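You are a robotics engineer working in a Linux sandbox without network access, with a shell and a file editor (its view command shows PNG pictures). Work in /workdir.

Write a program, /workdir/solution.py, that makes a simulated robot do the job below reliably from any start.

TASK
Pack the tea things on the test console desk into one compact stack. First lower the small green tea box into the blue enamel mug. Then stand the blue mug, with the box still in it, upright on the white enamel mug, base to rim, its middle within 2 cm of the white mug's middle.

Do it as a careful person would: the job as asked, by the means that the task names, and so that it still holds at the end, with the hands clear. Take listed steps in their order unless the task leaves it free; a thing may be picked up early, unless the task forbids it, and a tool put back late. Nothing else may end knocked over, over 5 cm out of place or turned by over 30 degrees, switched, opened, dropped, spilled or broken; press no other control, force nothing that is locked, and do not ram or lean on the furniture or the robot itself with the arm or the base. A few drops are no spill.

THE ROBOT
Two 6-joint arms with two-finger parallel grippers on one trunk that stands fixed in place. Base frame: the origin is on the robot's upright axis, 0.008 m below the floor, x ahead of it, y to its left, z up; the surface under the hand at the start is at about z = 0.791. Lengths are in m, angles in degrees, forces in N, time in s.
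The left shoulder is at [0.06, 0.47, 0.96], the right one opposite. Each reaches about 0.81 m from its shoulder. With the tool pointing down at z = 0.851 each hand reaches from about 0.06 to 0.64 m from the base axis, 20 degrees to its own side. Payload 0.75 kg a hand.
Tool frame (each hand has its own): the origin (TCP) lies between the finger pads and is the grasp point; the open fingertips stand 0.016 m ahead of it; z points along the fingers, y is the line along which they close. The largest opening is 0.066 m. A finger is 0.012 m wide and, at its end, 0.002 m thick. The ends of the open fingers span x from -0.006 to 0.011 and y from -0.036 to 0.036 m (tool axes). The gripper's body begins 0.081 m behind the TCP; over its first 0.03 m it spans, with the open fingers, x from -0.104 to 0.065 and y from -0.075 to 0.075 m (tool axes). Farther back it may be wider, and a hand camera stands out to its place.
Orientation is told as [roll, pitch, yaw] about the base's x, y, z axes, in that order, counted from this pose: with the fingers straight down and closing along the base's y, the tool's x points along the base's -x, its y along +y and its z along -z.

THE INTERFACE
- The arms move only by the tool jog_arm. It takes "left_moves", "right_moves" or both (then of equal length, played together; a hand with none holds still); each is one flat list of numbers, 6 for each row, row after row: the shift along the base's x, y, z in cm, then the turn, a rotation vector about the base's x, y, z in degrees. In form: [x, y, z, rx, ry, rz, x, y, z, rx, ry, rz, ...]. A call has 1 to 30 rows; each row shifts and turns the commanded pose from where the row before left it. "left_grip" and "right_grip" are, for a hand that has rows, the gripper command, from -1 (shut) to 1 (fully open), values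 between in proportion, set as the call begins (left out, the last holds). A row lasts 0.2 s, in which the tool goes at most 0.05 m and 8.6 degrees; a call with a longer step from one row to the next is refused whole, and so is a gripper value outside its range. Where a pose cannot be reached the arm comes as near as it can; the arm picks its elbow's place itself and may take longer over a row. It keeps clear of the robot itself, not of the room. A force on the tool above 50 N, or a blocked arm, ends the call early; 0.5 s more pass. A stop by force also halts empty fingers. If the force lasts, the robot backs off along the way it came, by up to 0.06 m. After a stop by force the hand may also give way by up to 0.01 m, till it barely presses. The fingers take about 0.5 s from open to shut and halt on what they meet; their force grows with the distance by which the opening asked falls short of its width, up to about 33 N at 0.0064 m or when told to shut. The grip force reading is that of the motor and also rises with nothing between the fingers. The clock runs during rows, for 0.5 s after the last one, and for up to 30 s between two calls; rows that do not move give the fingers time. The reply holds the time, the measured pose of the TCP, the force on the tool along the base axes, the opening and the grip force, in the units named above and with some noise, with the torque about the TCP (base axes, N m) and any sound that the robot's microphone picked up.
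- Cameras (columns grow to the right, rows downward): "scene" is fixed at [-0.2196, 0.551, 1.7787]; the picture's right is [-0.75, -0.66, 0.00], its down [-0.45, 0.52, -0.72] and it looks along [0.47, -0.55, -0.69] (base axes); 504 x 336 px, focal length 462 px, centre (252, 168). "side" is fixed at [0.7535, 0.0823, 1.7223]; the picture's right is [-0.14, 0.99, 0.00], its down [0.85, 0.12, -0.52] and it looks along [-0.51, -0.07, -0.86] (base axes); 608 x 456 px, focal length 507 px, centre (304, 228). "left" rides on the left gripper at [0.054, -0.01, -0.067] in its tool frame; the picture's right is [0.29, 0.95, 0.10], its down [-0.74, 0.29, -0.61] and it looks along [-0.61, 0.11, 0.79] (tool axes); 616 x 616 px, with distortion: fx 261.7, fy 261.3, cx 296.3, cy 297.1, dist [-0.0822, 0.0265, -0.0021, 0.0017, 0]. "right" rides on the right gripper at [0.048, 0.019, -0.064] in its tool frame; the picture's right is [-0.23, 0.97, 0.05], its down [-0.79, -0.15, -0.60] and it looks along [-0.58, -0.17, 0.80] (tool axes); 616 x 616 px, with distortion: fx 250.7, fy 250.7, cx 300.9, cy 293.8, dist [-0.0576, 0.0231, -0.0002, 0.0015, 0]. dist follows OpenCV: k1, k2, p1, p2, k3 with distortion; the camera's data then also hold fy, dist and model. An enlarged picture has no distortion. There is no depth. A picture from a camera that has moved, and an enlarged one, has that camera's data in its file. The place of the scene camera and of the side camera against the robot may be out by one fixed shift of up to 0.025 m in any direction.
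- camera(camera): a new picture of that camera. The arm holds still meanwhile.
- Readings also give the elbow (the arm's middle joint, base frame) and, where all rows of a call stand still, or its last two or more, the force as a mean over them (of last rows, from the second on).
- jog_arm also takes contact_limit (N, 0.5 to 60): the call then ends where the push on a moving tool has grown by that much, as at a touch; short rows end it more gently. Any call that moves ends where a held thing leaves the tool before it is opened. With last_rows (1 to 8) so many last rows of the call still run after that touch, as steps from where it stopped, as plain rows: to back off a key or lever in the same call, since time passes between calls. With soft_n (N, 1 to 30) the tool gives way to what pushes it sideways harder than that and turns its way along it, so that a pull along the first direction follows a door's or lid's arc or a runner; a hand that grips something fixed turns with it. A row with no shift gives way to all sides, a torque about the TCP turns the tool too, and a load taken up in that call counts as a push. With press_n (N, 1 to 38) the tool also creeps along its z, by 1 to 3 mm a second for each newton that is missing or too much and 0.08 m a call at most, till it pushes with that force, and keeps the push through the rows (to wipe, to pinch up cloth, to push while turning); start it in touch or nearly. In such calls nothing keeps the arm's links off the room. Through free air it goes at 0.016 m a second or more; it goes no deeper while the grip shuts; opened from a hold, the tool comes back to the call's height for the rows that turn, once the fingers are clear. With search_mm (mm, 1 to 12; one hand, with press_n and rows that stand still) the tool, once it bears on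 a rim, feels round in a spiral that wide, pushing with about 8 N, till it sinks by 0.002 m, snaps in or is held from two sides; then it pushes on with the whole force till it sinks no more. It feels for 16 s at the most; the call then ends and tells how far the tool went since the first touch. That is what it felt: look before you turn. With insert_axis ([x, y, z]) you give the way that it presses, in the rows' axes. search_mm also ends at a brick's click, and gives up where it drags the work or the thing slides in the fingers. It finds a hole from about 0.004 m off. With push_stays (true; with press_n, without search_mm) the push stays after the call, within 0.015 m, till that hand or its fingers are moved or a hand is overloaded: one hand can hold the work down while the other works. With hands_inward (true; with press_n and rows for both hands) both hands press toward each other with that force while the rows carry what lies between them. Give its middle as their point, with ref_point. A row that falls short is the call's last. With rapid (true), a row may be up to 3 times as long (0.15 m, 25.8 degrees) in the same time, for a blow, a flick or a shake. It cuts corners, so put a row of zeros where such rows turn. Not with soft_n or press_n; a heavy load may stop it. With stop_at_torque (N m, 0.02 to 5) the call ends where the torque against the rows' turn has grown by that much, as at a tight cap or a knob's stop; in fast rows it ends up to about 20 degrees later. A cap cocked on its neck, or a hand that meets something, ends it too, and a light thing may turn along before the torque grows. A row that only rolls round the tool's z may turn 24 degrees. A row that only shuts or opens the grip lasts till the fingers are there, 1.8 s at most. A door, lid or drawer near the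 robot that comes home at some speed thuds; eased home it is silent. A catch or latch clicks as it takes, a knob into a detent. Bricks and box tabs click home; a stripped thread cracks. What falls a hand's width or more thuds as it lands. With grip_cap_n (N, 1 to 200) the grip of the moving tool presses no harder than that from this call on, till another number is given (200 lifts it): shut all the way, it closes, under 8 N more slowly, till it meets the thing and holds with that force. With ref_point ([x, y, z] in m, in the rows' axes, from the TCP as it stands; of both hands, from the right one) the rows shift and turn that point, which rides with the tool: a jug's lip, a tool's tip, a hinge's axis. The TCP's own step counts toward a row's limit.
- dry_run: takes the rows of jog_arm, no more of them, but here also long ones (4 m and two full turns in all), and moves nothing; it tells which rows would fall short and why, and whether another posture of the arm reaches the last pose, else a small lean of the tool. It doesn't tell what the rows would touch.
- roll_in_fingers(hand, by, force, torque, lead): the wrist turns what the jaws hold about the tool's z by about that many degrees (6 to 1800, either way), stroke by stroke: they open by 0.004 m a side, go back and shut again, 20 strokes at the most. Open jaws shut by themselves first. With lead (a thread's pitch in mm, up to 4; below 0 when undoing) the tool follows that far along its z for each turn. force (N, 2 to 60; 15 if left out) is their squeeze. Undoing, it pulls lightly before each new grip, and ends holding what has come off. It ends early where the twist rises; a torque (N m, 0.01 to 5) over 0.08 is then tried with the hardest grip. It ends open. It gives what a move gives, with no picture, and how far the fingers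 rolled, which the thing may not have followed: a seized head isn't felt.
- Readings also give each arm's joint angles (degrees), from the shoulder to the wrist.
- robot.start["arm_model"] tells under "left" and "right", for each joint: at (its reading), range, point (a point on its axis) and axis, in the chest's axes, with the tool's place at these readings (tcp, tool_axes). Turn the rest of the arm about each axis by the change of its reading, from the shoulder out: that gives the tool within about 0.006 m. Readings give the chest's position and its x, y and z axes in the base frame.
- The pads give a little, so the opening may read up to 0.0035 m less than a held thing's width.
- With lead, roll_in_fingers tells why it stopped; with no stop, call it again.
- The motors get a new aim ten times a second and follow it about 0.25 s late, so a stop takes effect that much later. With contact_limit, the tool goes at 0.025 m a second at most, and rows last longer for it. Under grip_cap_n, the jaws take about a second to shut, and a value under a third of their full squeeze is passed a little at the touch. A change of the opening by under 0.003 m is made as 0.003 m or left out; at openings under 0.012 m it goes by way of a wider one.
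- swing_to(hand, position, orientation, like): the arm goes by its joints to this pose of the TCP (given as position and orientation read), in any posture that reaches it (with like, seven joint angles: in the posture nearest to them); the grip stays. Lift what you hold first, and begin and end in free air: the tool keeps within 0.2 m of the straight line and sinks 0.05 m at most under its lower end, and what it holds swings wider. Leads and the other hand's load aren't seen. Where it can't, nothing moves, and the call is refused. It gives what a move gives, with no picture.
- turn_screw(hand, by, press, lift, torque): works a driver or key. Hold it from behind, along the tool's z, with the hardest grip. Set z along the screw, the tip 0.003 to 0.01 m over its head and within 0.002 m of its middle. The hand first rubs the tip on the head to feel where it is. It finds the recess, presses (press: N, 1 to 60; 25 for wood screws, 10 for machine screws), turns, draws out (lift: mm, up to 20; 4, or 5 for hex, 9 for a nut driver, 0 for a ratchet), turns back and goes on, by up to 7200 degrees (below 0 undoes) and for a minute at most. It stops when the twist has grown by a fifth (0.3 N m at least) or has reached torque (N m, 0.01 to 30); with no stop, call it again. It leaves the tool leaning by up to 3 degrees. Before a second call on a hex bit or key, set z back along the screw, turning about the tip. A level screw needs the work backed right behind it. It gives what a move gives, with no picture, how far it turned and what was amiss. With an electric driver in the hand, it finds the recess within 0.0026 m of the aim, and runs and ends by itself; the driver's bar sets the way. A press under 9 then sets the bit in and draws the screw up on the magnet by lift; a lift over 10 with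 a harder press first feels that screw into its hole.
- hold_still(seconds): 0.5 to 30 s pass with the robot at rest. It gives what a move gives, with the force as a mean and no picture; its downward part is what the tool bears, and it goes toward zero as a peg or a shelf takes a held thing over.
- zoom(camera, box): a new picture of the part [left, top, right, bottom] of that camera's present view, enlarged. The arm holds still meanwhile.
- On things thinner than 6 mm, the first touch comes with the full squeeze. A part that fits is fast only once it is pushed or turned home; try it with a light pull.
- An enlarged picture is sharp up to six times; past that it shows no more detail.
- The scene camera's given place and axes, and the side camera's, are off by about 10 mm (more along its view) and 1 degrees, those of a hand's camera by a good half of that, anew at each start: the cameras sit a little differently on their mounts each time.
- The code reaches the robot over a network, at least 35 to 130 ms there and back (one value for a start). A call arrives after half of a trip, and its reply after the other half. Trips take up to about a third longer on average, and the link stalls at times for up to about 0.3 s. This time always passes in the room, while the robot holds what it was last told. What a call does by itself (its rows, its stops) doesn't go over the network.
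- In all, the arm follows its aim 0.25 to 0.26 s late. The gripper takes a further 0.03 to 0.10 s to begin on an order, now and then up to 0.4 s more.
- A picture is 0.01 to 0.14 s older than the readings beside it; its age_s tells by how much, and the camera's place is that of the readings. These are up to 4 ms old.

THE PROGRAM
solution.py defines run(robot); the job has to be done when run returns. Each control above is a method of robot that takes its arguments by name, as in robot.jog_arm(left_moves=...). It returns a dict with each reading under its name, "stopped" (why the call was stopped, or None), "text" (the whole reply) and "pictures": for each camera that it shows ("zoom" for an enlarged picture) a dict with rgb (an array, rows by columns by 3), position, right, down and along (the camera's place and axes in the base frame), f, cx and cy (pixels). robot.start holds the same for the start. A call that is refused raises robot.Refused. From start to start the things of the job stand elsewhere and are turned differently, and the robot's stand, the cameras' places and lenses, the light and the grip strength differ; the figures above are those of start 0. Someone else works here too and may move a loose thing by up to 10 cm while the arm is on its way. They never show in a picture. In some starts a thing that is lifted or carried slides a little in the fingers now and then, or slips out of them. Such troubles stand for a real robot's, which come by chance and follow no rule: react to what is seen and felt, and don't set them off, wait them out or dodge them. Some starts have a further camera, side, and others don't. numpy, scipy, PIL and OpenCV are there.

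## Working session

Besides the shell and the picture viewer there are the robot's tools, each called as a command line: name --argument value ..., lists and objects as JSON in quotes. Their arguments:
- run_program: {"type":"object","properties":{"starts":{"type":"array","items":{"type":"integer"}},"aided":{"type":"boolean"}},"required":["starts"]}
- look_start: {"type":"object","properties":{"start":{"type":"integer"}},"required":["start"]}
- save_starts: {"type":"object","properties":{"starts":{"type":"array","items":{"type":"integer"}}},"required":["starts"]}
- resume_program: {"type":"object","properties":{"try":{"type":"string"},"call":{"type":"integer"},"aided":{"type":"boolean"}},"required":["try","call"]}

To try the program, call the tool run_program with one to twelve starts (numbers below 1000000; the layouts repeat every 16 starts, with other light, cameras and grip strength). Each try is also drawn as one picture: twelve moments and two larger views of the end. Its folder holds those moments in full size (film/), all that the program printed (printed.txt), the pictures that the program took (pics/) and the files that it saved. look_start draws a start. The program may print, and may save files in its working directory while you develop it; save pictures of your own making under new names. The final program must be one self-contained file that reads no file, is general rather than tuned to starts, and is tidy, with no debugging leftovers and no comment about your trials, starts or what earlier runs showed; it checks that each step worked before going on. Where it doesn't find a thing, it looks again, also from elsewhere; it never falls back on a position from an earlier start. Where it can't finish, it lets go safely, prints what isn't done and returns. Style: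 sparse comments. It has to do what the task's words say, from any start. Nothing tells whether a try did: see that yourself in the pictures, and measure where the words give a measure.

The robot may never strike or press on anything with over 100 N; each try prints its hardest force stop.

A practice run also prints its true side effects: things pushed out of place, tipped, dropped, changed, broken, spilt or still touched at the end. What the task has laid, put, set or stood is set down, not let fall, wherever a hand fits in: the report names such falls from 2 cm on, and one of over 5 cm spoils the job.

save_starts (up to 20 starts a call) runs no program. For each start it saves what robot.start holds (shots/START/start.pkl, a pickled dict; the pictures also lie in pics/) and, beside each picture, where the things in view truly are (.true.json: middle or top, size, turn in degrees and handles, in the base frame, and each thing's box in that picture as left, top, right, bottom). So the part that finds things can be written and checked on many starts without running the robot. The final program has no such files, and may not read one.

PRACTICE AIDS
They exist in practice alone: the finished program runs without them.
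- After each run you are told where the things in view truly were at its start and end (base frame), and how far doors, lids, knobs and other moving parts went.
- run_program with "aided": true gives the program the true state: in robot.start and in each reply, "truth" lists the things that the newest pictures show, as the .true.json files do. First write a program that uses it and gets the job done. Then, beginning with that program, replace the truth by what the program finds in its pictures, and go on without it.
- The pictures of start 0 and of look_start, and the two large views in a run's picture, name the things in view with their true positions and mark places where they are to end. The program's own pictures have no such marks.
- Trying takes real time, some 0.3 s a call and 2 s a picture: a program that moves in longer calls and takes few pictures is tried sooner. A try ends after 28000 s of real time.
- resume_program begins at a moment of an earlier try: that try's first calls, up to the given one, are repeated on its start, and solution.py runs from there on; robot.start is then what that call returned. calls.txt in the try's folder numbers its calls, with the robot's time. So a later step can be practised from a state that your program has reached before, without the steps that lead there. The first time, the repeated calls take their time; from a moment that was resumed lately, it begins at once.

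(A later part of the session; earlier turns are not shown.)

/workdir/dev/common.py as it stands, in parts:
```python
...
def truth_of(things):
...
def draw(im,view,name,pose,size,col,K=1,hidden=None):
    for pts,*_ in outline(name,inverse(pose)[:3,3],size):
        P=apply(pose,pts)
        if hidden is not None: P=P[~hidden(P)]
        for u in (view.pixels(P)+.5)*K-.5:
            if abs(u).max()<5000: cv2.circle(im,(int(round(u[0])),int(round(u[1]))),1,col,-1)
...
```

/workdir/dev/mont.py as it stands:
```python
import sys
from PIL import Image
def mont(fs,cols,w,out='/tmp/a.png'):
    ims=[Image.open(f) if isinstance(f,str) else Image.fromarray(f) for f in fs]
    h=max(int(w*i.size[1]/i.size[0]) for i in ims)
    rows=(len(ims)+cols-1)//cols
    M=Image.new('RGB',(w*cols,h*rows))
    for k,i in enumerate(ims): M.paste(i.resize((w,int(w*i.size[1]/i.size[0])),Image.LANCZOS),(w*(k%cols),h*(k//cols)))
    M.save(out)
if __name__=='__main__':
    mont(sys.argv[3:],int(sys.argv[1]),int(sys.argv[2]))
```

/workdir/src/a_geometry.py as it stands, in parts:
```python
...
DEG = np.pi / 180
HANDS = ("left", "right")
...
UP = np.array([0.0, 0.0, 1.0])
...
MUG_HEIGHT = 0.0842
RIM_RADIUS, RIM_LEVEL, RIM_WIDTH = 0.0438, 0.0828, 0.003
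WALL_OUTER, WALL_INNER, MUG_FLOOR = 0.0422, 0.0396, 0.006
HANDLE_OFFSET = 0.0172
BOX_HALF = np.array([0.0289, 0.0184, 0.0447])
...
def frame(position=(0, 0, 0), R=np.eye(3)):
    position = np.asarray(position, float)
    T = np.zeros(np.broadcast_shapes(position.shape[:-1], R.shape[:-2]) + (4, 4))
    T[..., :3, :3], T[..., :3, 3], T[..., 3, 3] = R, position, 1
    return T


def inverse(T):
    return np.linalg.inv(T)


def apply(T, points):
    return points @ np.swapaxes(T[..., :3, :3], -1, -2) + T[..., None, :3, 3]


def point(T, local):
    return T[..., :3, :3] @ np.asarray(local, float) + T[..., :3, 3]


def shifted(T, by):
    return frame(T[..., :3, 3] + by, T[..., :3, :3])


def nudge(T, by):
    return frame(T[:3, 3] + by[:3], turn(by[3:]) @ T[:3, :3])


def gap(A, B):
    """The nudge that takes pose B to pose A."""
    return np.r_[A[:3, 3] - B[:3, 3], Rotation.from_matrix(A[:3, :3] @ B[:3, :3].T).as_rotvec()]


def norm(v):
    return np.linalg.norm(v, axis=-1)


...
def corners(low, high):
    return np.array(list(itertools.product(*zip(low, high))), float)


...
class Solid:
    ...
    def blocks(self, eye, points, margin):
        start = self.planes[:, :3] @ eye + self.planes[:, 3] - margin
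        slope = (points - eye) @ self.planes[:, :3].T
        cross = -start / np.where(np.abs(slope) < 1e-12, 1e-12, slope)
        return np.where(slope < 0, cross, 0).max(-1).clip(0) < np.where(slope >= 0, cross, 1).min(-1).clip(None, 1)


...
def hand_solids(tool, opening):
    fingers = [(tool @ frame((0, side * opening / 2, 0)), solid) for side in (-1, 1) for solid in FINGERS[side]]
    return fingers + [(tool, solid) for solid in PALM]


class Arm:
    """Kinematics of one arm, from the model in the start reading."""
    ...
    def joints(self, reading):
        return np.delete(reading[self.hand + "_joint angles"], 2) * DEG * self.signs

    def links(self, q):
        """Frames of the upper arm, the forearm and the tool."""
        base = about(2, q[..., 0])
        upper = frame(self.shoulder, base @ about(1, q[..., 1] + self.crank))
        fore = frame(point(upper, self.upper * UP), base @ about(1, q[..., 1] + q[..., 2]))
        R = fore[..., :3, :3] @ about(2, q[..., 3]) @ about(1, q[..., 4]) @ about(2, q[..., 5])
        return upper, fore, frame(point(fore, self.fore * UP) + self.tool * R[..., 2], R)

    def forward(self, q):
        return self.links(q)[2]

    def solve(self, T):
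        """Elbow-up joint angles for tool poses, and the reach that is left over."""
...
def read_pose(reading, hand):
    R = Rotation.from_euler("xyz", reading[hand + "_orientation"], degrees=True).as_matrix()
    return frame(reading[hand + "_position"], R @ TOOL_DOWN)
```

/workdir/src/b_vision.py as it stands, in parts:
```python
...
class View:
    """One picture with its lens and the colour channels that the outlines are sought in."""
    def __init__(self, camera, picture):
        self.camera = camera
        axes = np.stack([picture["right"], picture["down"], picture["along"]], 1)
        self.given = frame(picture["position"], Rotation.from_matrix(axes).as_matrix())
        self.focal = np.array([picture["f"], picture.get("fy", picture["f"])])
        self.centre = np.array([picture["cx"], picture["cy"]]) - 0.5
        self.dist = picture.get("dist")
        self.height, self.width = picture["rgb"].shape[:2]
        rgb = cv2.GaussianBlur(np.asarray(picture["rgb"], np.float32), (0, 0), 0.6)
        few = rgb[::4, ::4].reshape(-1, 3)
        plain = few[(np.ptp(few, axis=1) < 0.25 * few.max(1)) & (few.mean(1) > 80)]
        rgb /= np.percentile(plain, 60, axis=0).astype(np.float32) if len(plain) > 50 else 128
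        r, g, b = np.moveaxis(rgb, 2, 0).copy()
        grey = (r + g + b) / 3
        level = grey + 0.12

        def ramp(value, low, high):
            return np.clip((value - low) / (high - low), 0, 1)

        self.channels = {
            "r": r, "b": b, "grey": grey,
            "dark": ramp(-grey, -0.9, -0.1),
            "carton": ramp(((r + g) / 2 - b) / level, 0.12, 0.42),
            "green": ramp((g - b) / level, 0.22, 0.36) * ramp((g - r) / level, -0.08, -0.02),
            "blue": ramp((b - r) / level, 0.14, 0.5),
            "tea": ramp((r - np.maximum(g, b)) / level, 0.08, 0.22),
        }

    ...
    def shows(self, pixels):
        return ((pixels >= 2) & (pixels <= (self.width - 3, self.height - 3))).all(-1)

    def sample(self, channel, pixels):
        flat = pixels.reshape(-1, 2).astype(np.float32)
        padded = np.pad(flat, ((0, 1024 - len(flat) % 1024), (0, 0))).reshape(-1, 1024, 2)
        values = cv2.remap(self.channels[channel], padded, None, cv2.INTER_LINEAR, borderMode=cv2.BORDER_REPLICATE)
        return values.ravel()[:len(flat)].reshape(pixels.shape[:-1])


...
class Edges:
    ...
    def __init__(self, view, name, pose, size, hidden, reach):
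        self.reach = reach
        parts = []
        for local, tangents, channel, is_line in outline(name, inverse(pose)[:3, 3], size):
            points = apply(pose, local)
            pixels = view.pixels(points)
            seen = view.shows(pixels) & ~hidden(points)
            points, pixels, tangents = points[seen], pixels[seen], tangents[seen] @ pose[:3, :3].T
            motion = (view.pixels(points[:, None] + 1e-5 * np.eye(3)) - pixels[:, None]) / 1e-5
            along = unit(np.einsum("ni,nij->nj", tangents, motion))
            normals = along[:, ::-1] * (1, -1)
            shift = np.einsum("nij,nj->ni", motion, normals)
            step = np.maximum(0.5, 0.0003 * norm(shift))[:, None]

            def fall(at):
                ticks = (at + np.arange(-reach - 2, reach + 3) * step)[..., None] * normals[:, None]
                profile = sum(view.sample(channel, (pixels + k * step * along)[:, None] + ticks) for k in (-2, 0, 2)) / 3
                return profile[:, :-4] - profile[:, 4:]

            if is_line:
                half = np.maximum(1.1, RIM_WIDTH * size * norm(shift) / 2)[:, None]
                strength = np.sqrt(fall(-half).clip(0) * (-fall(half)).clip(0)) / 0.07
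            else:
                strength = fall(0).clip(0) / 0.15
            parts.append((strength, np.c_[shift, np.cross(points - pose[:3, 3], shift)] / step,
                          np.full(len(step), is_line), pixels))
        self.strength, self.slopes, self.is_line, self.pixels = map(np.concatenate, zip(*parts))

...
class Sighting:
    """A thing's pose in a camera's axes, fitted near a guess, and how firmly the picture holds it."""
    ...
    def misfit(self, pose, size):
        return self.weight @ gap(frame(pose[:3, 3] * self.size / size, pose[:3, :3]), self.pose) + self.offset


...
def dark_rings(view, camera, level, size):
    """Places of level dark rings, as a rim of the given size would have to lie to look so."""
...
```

```bash
cd /workdir; python3 - <<'E'
import re
s=open('src/a_geometry.py').read()
s=re.sub(r'FINGER_TIP = .*\n','FINGER_TIP = corners((0.0072, 0, 0.0166), (-0.0025, 0.0022, 0.0166))[[0, 4, 2, 6]]\n',s)
s=s.replace('FINGER_TIP = corners((0.0072, 0, 0.0166), (-0.0025, 0.0022, 0.0166))[[0, 4, 2, 6]]','FINGER_TIP = np.array([[7.2, 0, 16.6], [-2.5, 0, 16.6], [7.2, 2.2, 16.6], [-2.5, 2.2, 16.6]]) / 1000')
s=re.sub(r'FINGER_KNEE = .*\n','FINGER_KNEE = np.array([[19.3, 5.8, -41], [-23, 5.8, -41], [19.3, 26.8, -41], [-23, 26.8, -41]]) / 1000\n',s)
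s=re.sub(r'FINGER_ROOT = .*\n','FINGER_ROOT = corners((-0.027, 0.006, -0.081), (0.028, 0.036, -0.046))\n',s)
open('src/a_geometry.py','w').write(s)
E
cd dev; cat > err1.py <<'E'
from common import *
from scipy.optimize import least_squares
out={}
ims=[]
for s in (0,3,9,14):
    L=pickle.load(open(f'../runs/004_start{s}/log.pkl','rb')); start=L[0][2]; tr=truth_of(start['truth'])
    mount={h:inverse(read_pose(start,h))@View(h,start['pictures'][h]).given for h in HANDS}
    recs=[]; t0=time.time()
    for n,k,r in L:
        if 'left_position' in r: last=r
        tr.update(truth_of(r['truth']))
        if n!='camera' or k['camera'] not in HANDS: continue
        h=k['camera']; v=View(h,r['pictures'][h]); sz=tr['size']
        F=Sighting(v,'fingers',inverse(mount[h]),.066,np.diag(np.array([.005]*3+[.5*DEG]*3)**2),none)
        sol=hand_solids(F.pose,.066)
        hid=lambda P: np.any([so.blocks(inverse(T)[:3,3],apply(inverse(T),P),.0015) for T,so in sol],0)
        cands=dark_rings(v,v.given,tr['desk']+RIM_LEVEL*sz,sz)
        S={}
        for name in ('blue','white'):
            c=point(tr[name],RIM_LEVEL*sz*UP)
            near=[x for x in cands if norm(x-c)<.07]
            if near:
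                g=inverse(v.given)@shifted(tr[name],near[0]-c)
                A=np.eye(6); A[:3,3:]=np.cross(np.eye(3),-g[:3,2]*RIM_LEVEL*sz).T
                cov=np.diag(np.array([.002]*3+[3*DEG]*3)**2); d=point(g,RIM_LEVEL*sz*UP); cov[:3,:3]+=np.outer(d,d)*.03**2
                x=Sighting(v,name,g,sz,A@cov@A.T,hid)
                if x.good: S[name]=x
        if len(S)==2:
            f=lambda d: np.concatenate([x.misfit(inverse(nudge(v.given,d))@tr[n],sz) for n,x in S.items()]+[d/[.03,.03,.03,.1,.1,.1]])
            cam=nudge(v.given,least_squares(f,np.zeros(6)).x)
            x=Sighting(v,'box',inverse(cam)@tr['box'],sz,np.diag(np.array([.004]*3+[1*DEG]*3)**2),hid)
            if x.good: S['box']=x
        print(h[0],''.join(f'{n[0:2]}{x.matched}/{x.expected} ' for n,x in S.items()),end='| ')
        if len(recs)%16==3:
            im=cv2.resize(r['pictures'][h]['rgb'],None,fx=2,fy=2,interpolation=cv2.INTER_CUBIC)
            for n,x in S.items(): draw(im,v,n,x.pose,sz,(255,0,0),2,hid)
            ims.append(im[:800])
        for x in [F,*S.values()]: x.view=None
        recs.append(dict(h=h,given=v.given,reading={k:v for k,v in last.items() if k!='pictures'},F=F,S=S,tr=dict(tr)))
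    print(time.time()-t0)
    out[s]=(recs,mount,{k:v for k,v in start.items() if k!='pictures'})
pickle.dump(out,open('err.pkl','wb'))
mont(ims[1::2],2,900)
E
python3 err1.py
```

```text
l bl60/65 wh63/90 bo112/112 | l bl90/90 wh23/23 bo113/113 | l bl91/109 | l bl98/116 | l bl80/80 wh61/90 bo64/64 | l bl96/109 wh44/65 bo113/113 | l wh62/70 | l bl74/78 wh63/69 bo113/113 | l bl48/48 wh62/74 bo90/90 | l bl90/97 | l bl101/108 wh54/64 bo112/112 | l bl90/90 wh51/59 bo113/113 | l bl26/27 wh63/63 bo113/113 | l bl100/114 wh63/90 bo61/61 | l bl80/90 wh66/90 | l bl67/75 | r bl89/103 | r bl68/80 wh70/73 bo114/114 | r bl90/99 wh62/90 bo114/114 | r bl94/126 | r bl90/91 wh65/90 bo39/39 | r bl67/82 wh65/90 bo113/113 | r bl98/120 | r bl96/117 wh62/90 bo114/114 | r bl90/100 | r bl88/90 | r bl96/113 wh50/62 bo52/52 | r bl51/52 wh53/67 bo114/114 | r bl89/103 | r bl74/94 wh69/71 | r bl75/99 wh64/77 bo114/114 | r bl99/121 wh43/58 bo114/114 | 3.4798598289489746
l bl104/122 wh90/90 bo101/101 | l bl99/104 wh60/71 bo102/102 | l bl80/94 | l bl96/123 | l bl100/106 wh83/90 bo102/102 | l bl67/78 wh84/90 bo32/32 | l bl100/115 wh87/90 bo68/68 | l bl53/54 | l bl90/95 | l bl45/46 wh85/85 bo61/61 | l bl82/118 wh90/90 | l bl86/112 | l | l bl90/114 wh73/90 | l bl83/123 wh86/90 bo74/102 | l bl80/129 wh74/74 bo66/102 | r wh90/90 | r bl100/129 wh68/68 | r bl112/127 wh90/90 bo92/100 | r bl112/131 wh90/90 bo84/101 | r wh90/90 | r bl102/129 wh73/73 bo84/102 | r bl101/131 wh73/73 bo57/74 | r | r bl71/92 wh90/90 bo76/102 | r bl101/113 | r bl107/134 wh66/66 bo62/70 | r bl68/96 wh90/90 bo74/102 | r wh90/90 | r bl92/127 wh76/76 bo66/96 | r bl117/135 | r bl89/104 wh90/90 bo85/101 | 3.4062371253967285
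l bl102/132 wh68/90 bo106/112 | l bl101/119 wh36/36 bo100/113 | l bl85/101 | l bl103/130 wh70/90 bo35/35 | l wh67/90 | l | l bl107/125 wh58/73 bo113/113 | l bl89/104 | l bl106/120 wh31/31 bo81/112 | l bl104/122 | l bl96/112 wh47/64 | l bl103/125 wh51/66 bo113/113 | l bl103/129 | l bl101/113 | l bl117/134 wh67/90 bo41/52 | l bl83/113 wh44/53 bo62/62 | r bl85/114 | r bl99/114 wh90/90 bo112/113 | r bl109/137 wh77/90 bo113/113 | r bl111/130 wh67/90 bo53/53 | r wh53/66 | r bl85/92 wh64/85 bo114/114 | r bl110/132 wh59/90 | r bl120/136 wh90/90 bo113/113 | r bl86/116 | r bl88/113 wh65/90 bo89/89 | r bl107/133 | r bl109/131 | r wh77/90 | r bl72/89 wh90/90 bo45/45 | r bl99/132 | r bl94/132 wh64/90 bo114/114 | 3.1319849491119385
l bl104/124 wh90/90 bo100/100 | l bl95/105 | l bl87/90 | l bl89/126 | l bl98/107 wh85/90 bo115/115 | l bl55/69 wh84/90 bo19/19 | l bl82/102 wh71/79 bo77/77 | l bl58/60 wh90/90 bo72/72 | l bl90/91 | l bl98/110 wh53/53 bo26/26 | l bl90/90 wh33/46 | l bl91/110 | l bl93/121 | l bl77/96 | l bl105/126 wh90/90 bo115/115 | l bl75/75 wh68/68 | r bl101/125 wh74/74 bo116/116 | r bl97/129 wh84/90 bo116/116 | r bl104/122 wh89/90 bo106/106 | r bl107/135 wh90/90 bo83/83 | r bl101/116 wh90/90 bo116/116 | r bl108/134 wh88/90 | r bl99/117 wh85/90 bo113/116 | r bl111/135 wh90/90 bo91/91 | r bl107/132 wh77/90 bo116/116 | r bl67/88 wh89/90 bo116/116 | r bl97/120 wh64/66 bo113/116 | r bl75/108 wh73/73 bo115/115 | r wh90/90 | r bl50/69 wh90/90 | r bl102/128 wh90/90 bo116/116 | r bl71/84 wh90/90 bo86/86 | 3.186004877090454
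```

View /tmp/a.png

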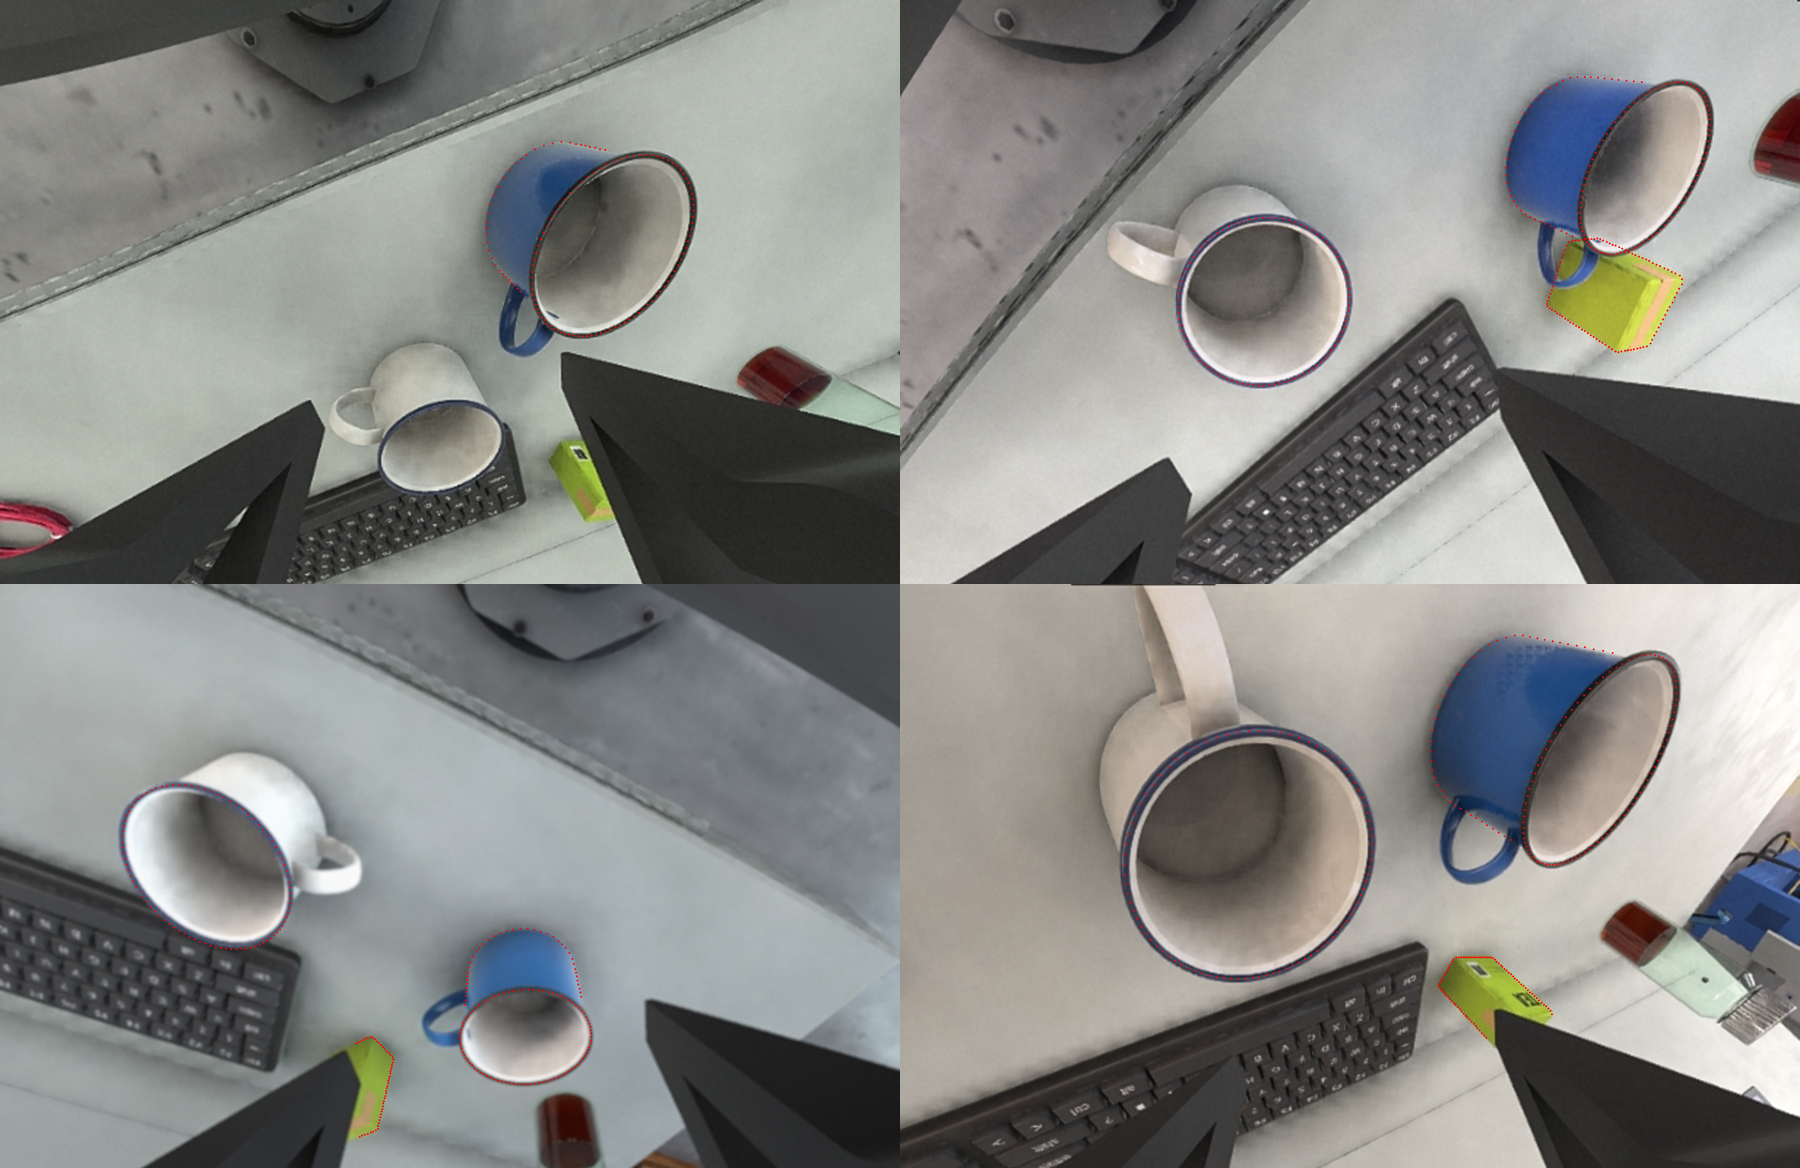

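```bash
cd /workdir; python3 - <<'E'
s=open('src/b_vision.py').read()
old=s[s.index('            def fall(at):'):s.index('            parts.append((strength')]
new='''            def profile(at):
                ticks = (at + np.arange(-reach - 2, reach + 3) * step)[..., None] * normals[:, None]
                return sum(view.sample(channel, (pixels + k * step * along)[:, None] + ticks) for k in (-2, 0, 2)) / 3

            if is_line:
                half = np.maximum(1.1, RIM_WIDTH * size * norm(shift) / 2)[:, None]
                inner, outer = profile(-half), profile(half)
                # Before a dark background only the rim's inner edge shows.
                rise = (outer[:, 4:] - outer[:, :-4]).clip(0) + 0.2 * (0.6 - outer[:, 4:]).clip(0, 0.2)
                strength = np.sqrt((inner[:, :-4] - inner[:, 4:]).clip(0) * rise) / 0.07
            else:
                values = profile(0)
                strength = (values[:, :-4] - values[:, 4:]).clip(0) / 0.15
'''
s=s.replace(old,new).replace('ramp((b - r) / level, 0.14, 0.5)','ramp((b - r) / level, 0.08, 0.36)')
open('src/b_vision.py','w').write(s)
E
cd dev; python3 err1.py >/dev/null; cat > err2.py <<'E'
from common import *
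from scipy.optimize import least_squares
np.set_printoptions(precision=1)
out=pickle.load(open('err.pkl','rb'))
for s,(recs,mount,start) in out.items():
  if s not in (0,14): continue
  for h in HANDS:
    arm=Arm(h,start); R=[r for r in recs if r['h']==h]
    m=nudge(mount[h],np.median([gap(inverse(r['F'].pose),mount[h]) for r in R],0))
    print(s,h,gap(m,mount[h])*([1000]*3+[1/DEG]*3),np.std([gap(inverse(r['F'].pose),mount[h]) for r in R],0)*([1000]*3+[1/DEG]*3))
    for r in R:
        if len(r['S'])<3: continue
        q=arm.joints(r['reading']); tool=r['given']@inverse(mount[h]); sz=r['tr']['size']
        cam=lambda d: arm.forward(q+d)@inverse(arm.forward(q))@tool@m
        f=lambda d: np.concatenate([x.misfit(inverse(cam(d))@r['tr'][n],sz) for n,x in r['S'].items()]+[d/.2])
        z=least_squares(f,np.zeros(6)); 
        print('  q',(q/DEG).round().astype(int),'dq',z.x/DEG,'sd',np.sqrt(np.diag(inverse(z.jac.T@z.jac)))/DEG,'tcp',gap(cam(z.x)@inverse(m),tool)*([1000]*3+[1/DEG]*3),round(2*z.cost))
E
python3 err2.py
```

```text
0 left [ 3.6 -2.6  0.6  0.1 -0.1 -0.4] [0.6 1.6 0.6 0.3 0.1 0.9]
  q [-43 -16 123 -16  35 -23] dq [ 2.2  0.1  1.9 -5.8 -0.6  3.4] sd [0.1 0.  0.1 0.2 0.2 0.2] tcp [-0.3  5.6 -9.1 -2.   2.9  1.6] 469
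  q [-49   4  99 -18  65 -32] dq [ 2.8 -1.1  2.9 -4.7 -0.5  3. ] sd [0.1 0.1 0.1 0.1 0.1 0.1] tcp [-0.4  9.9 -3.9 -2.3  3.1  1.3] 243
  q [-52  -8 113 -21  50 -69] dq [ 3.1 -0.4  1.9 -5.7  0.5  3.9] sd [0.1 0.1 0.1 0.2 0.2 0.2] tcp [ 1.9  8.4 -4.5 -1.9  3.4  1.1] 736
  q [-67   3 106   9  43 -66] dq [ 3.  -1.2  2.4 -4.8 -0.7  2.8] sd [0.1 0.  0.1 0.1 0.1 0.1] tcp [ 6.2 15.  -6.4 -0.7  3.2  2. ] 381
  q [-50   8  88  -2  74 -35] dq [ 2.2 -1.2  2.7 -3.4 -0.6  0.9] sd [0.1 0.1 0.1 0.1 0.1 0.1] tcp [-2.6 10.2 -5.2 -1.6  2.9  1.7] 726
  q [-53  -2 106   0  46 -19] dq [ 2.4 -0.6  2.3 -4.3 -0.8  1.8] sd [0.1 0.  0.1 0.1 0.1 0.1] tcp [ 1.  11.1 -9.2 -1.3  3.1  2. ] 603
  q [-55  -8 105   6  73 -46] dq [ 2.3 -0.6  2.3 -3.2 -0.9  0.6] sd [0.1 0.1 0.1 0.1 0.2 0.1] tcp [-1.9  8.4 -9.6 -1.2  3.   2.2] 293
  q [-54   4  95  -6  65 -50] dq [ 2.7 -1.2  2.6 -4.2 -0.5  2. ] sd [0.1 0.1 0.1 0.1 0.1 0.1] tcp [ 0.2 11.4 -5.  -1.6  3.2  1.5] 556
  q [-54  22  70  12  81 -31] dq [ 1.8 -0.9  1.5 -3.   0.8 -0.3] sd [0.  0.2 0.4 0.1 0.3 0.1] tcp [-2.  11.4 -2.9 -0.7  3.2  2.3] 1593
  q [-57 -19 124   4  46 -71] dq [ 3.   0.1  1.7 -4.5 -0.8  2.5] sd [0.1 0.  0.1 0.1 0.2 0.2] tcp [  2.6   8.2 -10.4  -1.    3.2   2.1] 432
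0 right [ 3.  -2.2 -0.5 -0.3 -0.4  0.2] [0.1 0.4 0.6 0.1 0.1 0.3]
  q [ 50   4 111  17  31  28] dq [ 1.5  0.1 -1.6 -4.2  1.2  8.2] sd [0.1 0.  0.1 0.2 0.1 0.2] tcp [-2.8  5.9  5.5 -0.   1.3 -3.1] 926
  q [69 39 34 -9 99 35] dq [ 1.3  2.3 -3.  -1.5  0.9  4.1] sd [0.1 0.3 0.6 0.1 0.4 0.1] tcp [-5.   8.6 -6.1  0.1 -0.9 -3.3] 849
  q [ 67  15  88  -3  54 115] dq [ 1.2  1.  -0.8 -1.6 -0.5  5.1] sd [0.1 0.1 0.1 0.1 0.1 0.1] tcp [-3.8  7.5 -3.   0.6  0.2 -3. ] 599
  q [ 33  -1 102  28  56   1] dq [ 1.4  0.3 -1.5 -2.   0.2  6.3] sd [0.1 0.1 0.2 0.2 0.2 0.2] tcp [-0.3  6.1  5.1 -0.2  1.5 -3.4] 1120
  q [ 70  13  86 -17  69  29] dq [ 1.1  1.5 -2.2 -0.8  1.4  4.4] sd [0.1 0.1 0.2 0.1 0.1 0.1] tcp [-3.7  8.7  0.5  0.6 -0.1 -3.3] 488
  q [ 52  -6 101  22  62  88] dq [ 2.3  1.4 -2.5 -2.6  0.2  6.9] sd [0.2 0.1 0.3 0.3 0.2 0.3] tcp [-2.4 11.5  3.4 -0.9  0.8 -3.5] 432
  q [60 17 85 -9 52 64] dq [ 1.9  1.6 -2.1 -2.9  1.4  5.8] sd [0.  0.1 0.1 0.1 0.1 0.1] tcp [-5.  10.4 -1.  -0.1 -0.3 -2.9] 1171
  q [ 63  -3 112  -4  54  28] dq [ 0.7  0.2 -1.   0.1  0.4  4.4] sd [0.1 0.1 0.1 0.1 0.2 0.2] tcp [-2.7  5.7  3.9  1.2  1.  -3.6] 572
  q [ 68   2 111 -14  41 120] dq [ 1.5  1.3 -2.  -1.7  1.3  5.5] sd [0.1 0.1 0.1 0.1 0.1 0.1] tcp [-3.6  9.4  1.8  0.6  0.6 -3. ] 470
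14 left [ 0.6  4.7  4.1 -0.2 -0.8 -0.2] [0.1 0.1 0.2 0.1 0.1 0.1]
  q [-47 -11 117 -15  37 -28] dq [ 1.  -0.1  1.3 -2.7 -0.2  0.1] sd [0.1 0.1 0.1 0.2 0.2 0.2] tcp [-1.2  4.3 -6.6 -1.   2.5  1.8] 557
  q [-54  -3 106 -20  52 -73] dq [ 1.5 -0.2  1.  -2.7  0.6  0.7] sd [0.1 0.1 0.2 0.1 0.2 0.1] tcp [ 0.4  5.5 -3.8 -0.4  2.7  1.3] 721
  q [-56   3  95 -28  47 -37] dq [ 2.   0.   0.2 -3.4  2.3  0.9] sd [0.1 0.1 0.3 0.2 0.3 0.2] tcp [ 2.8  6.9 -0.9 -0.2  3.5  0.6] 390
  q [-69  10  95  10  48 -68] dq [ 1.8 -0.4  0.7 -2.7  1.   0.4] sd [0.  0.1 0.2 0.1 0.2 0.1] tcp [ 5.3  9.9 -3.7  0.4  2.7  2.3] 832
  q [-56  37  37   2  96 -25] dq [ 1.3 -4.6  8.7 -1.9 -4.  -0.8] sd [0.1 0.2 0.4 0.1 0.3 0. ] tcp [-2.5 13.  -3.5 -1.1  1.7  1.6] 1499
  q [-56   5 104   0  41 -21] dq [ 1.4 -0.4  1.6 -2.3 -0.6 -0.7] sd [0.1 0.  0.1 0.1 0.2 0.1] tcp [ 1.4  8.4 -6.5 -0.9  2.4  2.8] 514
  q [-60 -15 117   3  47 -73] dq [ 1.6  0.1  0.7 -2.4  0.4  0.1] sd [0.1 0.1 0.1 0.1 0.2 0.2] tcp [ 1.7  5.8 -6.5 -0.1  2.6  2.1] 609
14 right [ 5.5 -0.5 -4.1  0.  -0.5 -0.2] [0.1 0.2 0.2 0.1 0.1 0.1]
  q [ 67   0 108 -17  40 127] dq [ 0.6  0.7 -0.6 -2.3  0.1  1.6] sd [0.1 0.1 0.1 0.1 0.1 0.1] tcp [ 1.7  3.3 -0.2 -0.4 -1.3  0. ] 938
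  q [ 65   0 114  -8  33 113] dq [ 0.6  0.8 -0.9 -2.1  0.5  1.3] sd [0.1 0.  0.1 0.2 0.1 0.2] tcp [ 1.1  3.4 -0.9 -0.8 -1.   0.3] 1097
  q [64 18 76 -2 69 58] dq [ 0.6  0.9 -1.  -2.4  0.6  1.6] sd [0.1 0.1 0.1 0.1 0.1 0.1] tcp [ 3.1  1.5 -2.  -1.2 -1.5 -0.8] 972
  q [ 47  -2 116  17  32  24] dq [ 0.2  1.1 -0.4 -0.3  0.  -0.4] sd [0.1 0.  0.1 0.2 0.1 0.2] tcp [ 1.   2.1 -5.7 -0.8  0.1  0.6] 1034
  q [68 29 50 -8 94 34] dq [ 0.5  0.9 -1.2 -2.4  0.7  1.6] sd [0.1 0.2 0.3 0.1 0.2 0.1] tcp [ 3.8  0.7 -0.9 -1.  -1.9 -1.6] 920
  q [ 65   8  96  -2  53 113] dq [ 1.   1.1 -1.1 -3.1  0.6  2.3] sd [0.1 0.1 0.1 0.1 0.1 0.1] tcp [ 2.2  3.2 -2.1 -1.3 -1.7 -0.4] 1005
  q [ 29  -6 105  28  57  -3] dq [ 0.7  1.   0.3 -1.4 -0.7  0.9] sd [0.1 0.1 0.1 0.1 0.1 0.1] tcp [  1.1   1.2 -10.1  -1.4   0.4  -0.2] 725
  q [67  4 99 -8 53 53] dq [ 0.2  0.7 -0.7 -1.7  0.3  0.8] sd [0.1 0.1 0.1 0.1 0.1 0.1] tcp [ 3.8  1.3 -0.6 -0.7 -1.1 -0.2] 900
  q [ 68   7  93 -17  69  28] dq [-0.6 -0.   0.1 -1.  -0.8  0.4] sd [0.1 0.1 0.1 0.1 0.1 0.1] tcp [ 7.3 -1.   1.   0.4 -1.1 -0.5] 515
  q [ 69  11  93 -15  57 117] dq [ 1.   0.9 -1.  -2.9  0.7  2.2] sd [0.1 0.1 0.1 0.1 0.1 0.1] tcp [ 1.5  3.7  0.3 -0.8 -1.9 -0.6] 963
  q [47 32 63 19 81 -2] dq [ 0.3  0.3  0.2 -1.7 -0.2  1.2] sd [0.  0.1 0.1 0.1 0.1 0.1] tcp [ 1.5 -2.2 -5.4 -1.6 -0.7 -0.7] 1280
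  q [ 48 -13 105  22  64  84] dq [ 0.4  0.8 -0.2 -2.  -0.1  1.2] sd [0.2 0.1 0.2 0.2 0.2 0.2] tcp [ 4.2 -0.7 -5.9 -1.7 -0.6 -0.6] 588
  q [ 58  11  92 -10  51  63] dq [ 0.8  0.8 -0.7 -2.4  0.3  1.6] sd [0.1 0.  0.1 0.1 0.1 0.1] tcp [ 1.3  2.8 -1.5 -1.  -1.3 -0.2] 1737
```

```bash
cd /workdir/dev; cat > err3.py <<'E'
from common import *
from scipy.optimize import least_squares
np.set_printoptions(precision=4)
out=pickle.load(open('err.pkl','rb'))
for s,(recs,mount,start) in out.items():
    R=[r for r in recs if len(r['S'])==3]
    def res(x,split=False):
        o=[]
        for i,r in enumerate(R):
            cam=inverse(nudge(r['given'],x[6+6*i:12+6*i]))
            for k,n in enumerate(('white','blue','box')):
                T=r['tr'][n]
                if k<2: T=T@frame((x[3],0,x[4]-x[k]*RIM_LEVEL))
                o.append(r['S'][n].misfit(cam@T,r['tr']['size']*(1+x[k])))
        return np.array(o).reshape(-1,3,6) if split else np.r_[np.concatenate(o),x[5]]
    z=least_squares(res,np.zeros(6+6*len(R)),loss='soft_l1',f_scale=3,x_scale=.01,max_nfev=25)
    print(s,len(R),z.x[:5],np.median((res(z.x,1)**2).sum(2),0).round(1))
E
python3 err3.py
```

```text
0 19 [ 0.0196  0.0089  0.0039  0.0046 -0.0053] [ 558.1  193.2 2470.3]
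3 17 [ 0.0356  0.0352  0.0139  0.0013 -0.0012] [ 85.4 366.2 247.6]
9 15 [0.0091 0.0077 0.002  0.0041 0.001 ] [209.5 102.9 290.2]
14 20 [0.0304 0.039  0.0087 0.0015 0.001 ] [ 5.5 20.8  7.4]
```

```bash
cd /workdir; sed -i 's/= 0.0438, 0.0828, 0.003/= 0.0452, 0.0838, 0.003/; s/= 0.0422, 0.0396, 0.006/= 0.0435, 0.0408, 0.006/; s/HANDLE_OFFSET = 0.0172/HANDLE_OFFSET = 0.016/' src/a_geometry.py; cd dev; python3 err1.py > /dev/null; sed -i "s/z=least_squares(res,np.zeros(6+6\*len(R)),loss='soft_l1',f_scale=3,x_scale=.01,max_nfev=25)/z=least_squares(res,np.zeros(6+6*len(R)),method='lm',max_nfev=1200)/" err3.py; python3 err3.py
```

```text
0 20 [ 0.0168  0.0026  0.0151 -0.0002  0.0004] [26.9  1.5  2.3]
3 18 [0.0019 0.0021 0.0156 0.     0.0001] [0.9 4.7 2.4]
9 15 [0.0012 0.0011 0.0033 0.0007 0.0011] [ 4.8 11.   4.2]
14 22 [ 0.0063  0.0063  0.0104  0.     -0.0001] [2.4 3.3 1.7]
```

```bash
cd /workdir; sed -i 's/= 0.0452, 0.0838, 0.003/= 0.0453, 0.084, 0.0028/; s/BOX_HALF = .*/BOX_HALF = np.array([0.0292, 0.0186, 0.0451])/' src/a_geometry.py; python3 - <<'E'
s=open('src/b_vision.py').read()
s=s.replace('''                rise = (outer[:, 4:] - outer[:, :-4]).clip(0) + 0.2 * (0.6 - outer[:, 4:]).clip(0, 0.2)
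''','''                lit = np.clip((profile(2 * half + 2 * step)[:, 4:] - 0.4) / 0.2, 0, 1)
                rise = lit * (outer[:, 4:] - outer[:, :-4]).clip(0) + (1 - lit) * 0.04
''')
open('src/b_vision.py','w').write(s)
E
cd dev; python3 err1.py > /dev/null; python3 err3.py; cat > err4.py <<'E'
from common import *
from scipy.optimize import least_squares
np.set_printoptions(precision=2)
out=pickle.load(open('err.pkl','rb'))
# linear model per picture: y = A(tool nudge), marginal likelihood over hyperparameters
sets=[]
for s,(recs,mount,start) in out.items():
  for h in HANDS:
    arm=Arm(h,start); R=[r for r in recs if r['h']==h]
    m=nudge(mount[h],np.median([gap(inverse(r['F'].pose),mount[h]) for r in R],0)); rows=[]
    for r in R:
        if len(r['S'])<3: continue
        q=arm.joints(r['reading']); tool=r['given']@inverse(mount[h]); sz=r['tr']['size']
        f=lambda d: np.concatenate([x.misfit(inverse(nudge(tool,d)@m)@r['tr'][n],sz) for n,x in r['S'].items()])
        z=least_squares(f,np.zeros(6),method='lm'); C=inverse(z.jac.T@z.jac)*max(1,2*z.cost/10)
        T=arm.forward(q); J=np.stack([gap(arm.forward(q+1e-5*e),T)/1e-5 for e in np.eye(6)],1)
        def pot(q):
            u,f_,t=arm.links(q); return 9.81*(.8*point(u,.2*UP)[2]+.75*point(f_,.17*UP)[2]+.85*point(t,-.12*UP)[2])
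        tau=-np.array([(pot(q+1e-5*e)-pot(q))/1e-5 for e in np.eye(6)])
        F=np.r_[r['reading'][h+'_contact_force'],r['reading'][h+'_ft_torque']]
        M=np.zeros((6,6)); M[:3,:3]=M[3:,3:]=tool[:3,:3]
        rows.append((z.x,C,J,tau,J.T@F,M,q))
    sets.append((s,h,rows))
def build(rows,p):
    off,play,ms,kk,cart=p
    n=len(rows); y=np.concatenate([r[0] for r in rows]); K=np.zeros((6*n,6*n))
    for i,r in enumerate(rows): K[6*i:6*i+6,6*i:6*i+6]=r[1]+r[2]@np.diag(play**2)@r[2].T+np.diag(cart**2)
    B=np.concatenate([np.c_[r[2]*off,r[5]*ms,r[2]*r[3]*kk,np.eye(6)[:,:3]*.0005] for r in rows])
    return y,K,B
def unpack(x): 
    e=np.exp(x); return e[:6]*DEG,e[6:12]*DEG,np.r_[[e[12]*.001]*3,[e[13]*DEG]*3],e[14:20]*DEG,np.r_[[e[20]*.001]*3,[e[21]*DEG]*3]
def nll(x):
    t=0
    for s,h,rows in sets:
        y,K,B=build(rows,unpack(x)); K=K+B@B.T; t+=y@np.linalg.solve(K,y)+np.linalg.slogdet(K)[1]
    return t/2+.02*((x-x0)**2).sum()
x0=np.log(np.r_[[1.5]*6,[.3]*6,1,.4,[.3]*6,.3,.1])
z=minimize(nll,x0,method='L-BFGS-B',options=dict(maxiter=40)); e=np.exp(z.x)
print('off',e[:6],'play',e[6:12],'mount',e[12:14],'sag',e[14:20],'cart',e[20:])
for s,h,rows in sets:
    p=unpack(z.x); y,K,B=build(rows,p); a=np.linalg.solve(K+B@B.T,y); w=B.T@a
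    print(s,h,'off',w[:6]*e[:6],'sag',w[12:18]*e[14:20])
    res=(K@a).reshape(-1,6); print('     res',res.std(0)*([1000]*3+[1/DEG]*3))
    if s==14 and h=='right':
        for r,aa in zip(rows,a.reshape(-1,6)): print('    play',p[1]**2*(r[2].T@aa)/DEG,'tau',r[3],'fr',r[4].round(1))
E
python3 err4.py
```

```text
0 20 [ 0.0096  0.003   0.0058 -0.      0.0001] [15.9  1.7  2. ]
3 18 [-0.      0.0005  0.0054  0.0001 -0.0001] [1.6 4.5 2.4]
9 16 [-0.0029 -0.0013 -0.0054  0.0008 -0.0001] [ 6.7 10.9  3.2]
14 22 [ 0.0048  0.0046  0.0013  0.     -0.0001] [3.2 4.1 1.3]
off [1.09 0.5  0.11 2.48 1.91 2.09] play [0.01 0.01 0.01 0.01 0.01 0.01] mount [1.68 0.53] sag [0.3  0.03 0.18 0.1  0.24 0.3 ] cart [0.54 0.12]
0 left off [ 1.65  0.18 -0.01 -2.84  2.36  0.34] sag [ 0.   -0.02 -0.09 -0.03  0.11  0.  ]
     res [0.65 0.8  0.97 0.23 0.15 0.07]
0 right off [ 0.25  0.02 -0.01  0.13 -0.81  3.57] sag [ 0.    0.03 -0.05 -0.02 -0.03  0.  ]
     res [0.55 0.53 1.03 0.2  0.16 0.14]
3 left off [ 0.1   0.75 -0.04  1.68  2.97 -2.  ] sag [ 0.   -0.05 -0.25  0.   -0.19  0.  ]
     res [0.39 0.9  0.96 0.26 0.12 0.1 ]
3 right off [ 0.29  0.55 -0.   -2.43  2.54 -3.09] sag [ 0.   -0.   -0.35 -0.01  0.21  0.  ]
     res [0.65 0.64 0.4  0.22 0.14 0.11]
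9 left off [-2.19  0.21  0.    4.59 -1.33  0.95] sag [ 0.    0.02 -0.1   0.    0.03  0.  ]
     res [0.51 0.88 2.   0.19 0.45 0.17]
9 right off [ 0.03 -0.27  0.    0.86 -0.23 -1.08] sag [ 0.    0.01 -0.03  0.05 -0.11  0.  ]
     res [1.03 1.3  0.85 0.33 0.2  0.11]
14 left off [ 1.09  0.45 -0.01 -1.92  2.35 -0.53] sag [ 0.   -0.02 -0.13 -0.02 -0.03  0.  ]
     res [0.45 0.48 0.62 0.19 0.19 0.05]
14 right off [ 0.76  0.69 -0.02 -2.62  0.41  1.98] sag [ 0.   -0.02 -0.12 -0.01  0.08  0.  ]
     res [0.38 0.38 0.35 0.08 0.08 0.06]
    play [ 0.  0. -0. -0. -0. -0.] tau [-0.    5.11  3.93  0.12  0.33 -0.  ] fr [-0.2 -2.8 -3.2 -0.3 -0.7  0. ]
    play [ 0. -0. -0. -0.  0. -0.] tau [-0.    4.99  3.8   0.05  0.36 -0.  ] fr [ 0.6 -0.3 -3.7 -0.1 -1.8 -0.1]
    play [-0. -0. -0.  0. -0.  0.] tau [-0.    7.02  3.94  0.02  0.2  -0.  ] fr [0.6 2.4 6.5 0.3 3.8 0.1]
    play [-0.  0.  0.  0.  0.  0.] tau [-0.    4.81  3.84 -0.09  0.36 -0.  ] fr [ 0.2  0.3 -4.3  0.4 -2.1  0. ]
    play [-0. -0. -0. -0. -0. -0.] tau [-0.    7.85  3.77  0.1   0.09 -0.  ] fr [-1.2  3.4  6.9  0.1  4.8 -0.1]
    play [ 0.  0. -0. -0.  0.  0.] tau [-0.    6.03  3.9   0.02  0.26 -0.  ] fr [-0.4  1.   4.3 -0.   2.9  0. ]
    play [0. 0. 0. 0. 0. 0.] tau [-0.    4.58  3.97 -0.26  0.22 -0.  ] fr [-0.8  0.  -4.3  0.4 -3.1 -0. ]
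    play [-0. -0. -0.  0.  0. -0.] tau [-0.    5.64  3.91  0.07  0.26 -0.  ] fr [-0.7  1.   4.7  0.1  3.1  0. ]
    play [-0. -0. -0.  0. -0. -0.] tau [-0.    5.82  3.84  0.18  0.12 -0.  ] fr [-1.   0.9  4.1  0.3  2.2  0.1]
    play [ 0.  0.  0. -0.  0. -0.] tau [-0.    6.27  3.88  0.14  0.21 -0.  ] fr [-0.4 -1.1  1.4  0.1  1.7  0. ]
    play [0. 0. 0. 0. 0. 0.] tau [-0.    8.13  3.78 -0.22  0.03 -0.  ] fr [ 1.1  2.5  6.5 -0.8  4.3  0. ]
    play [-0.  0. -0. -0. -0.  0.] tau [-0.    3.86  4.01 -0.22  0.24 -0.  ] fr [-0.4 -0.6 -4.9  0.6 -2.6 -0. ]
    play [ 0.  0.  0. -0.  0. -0.] tau [-0.    6.34  3.94  0.09  0.28 -0.  ] fr [-1.1  1.4  5.5  0.2  3.5  0.1]
```

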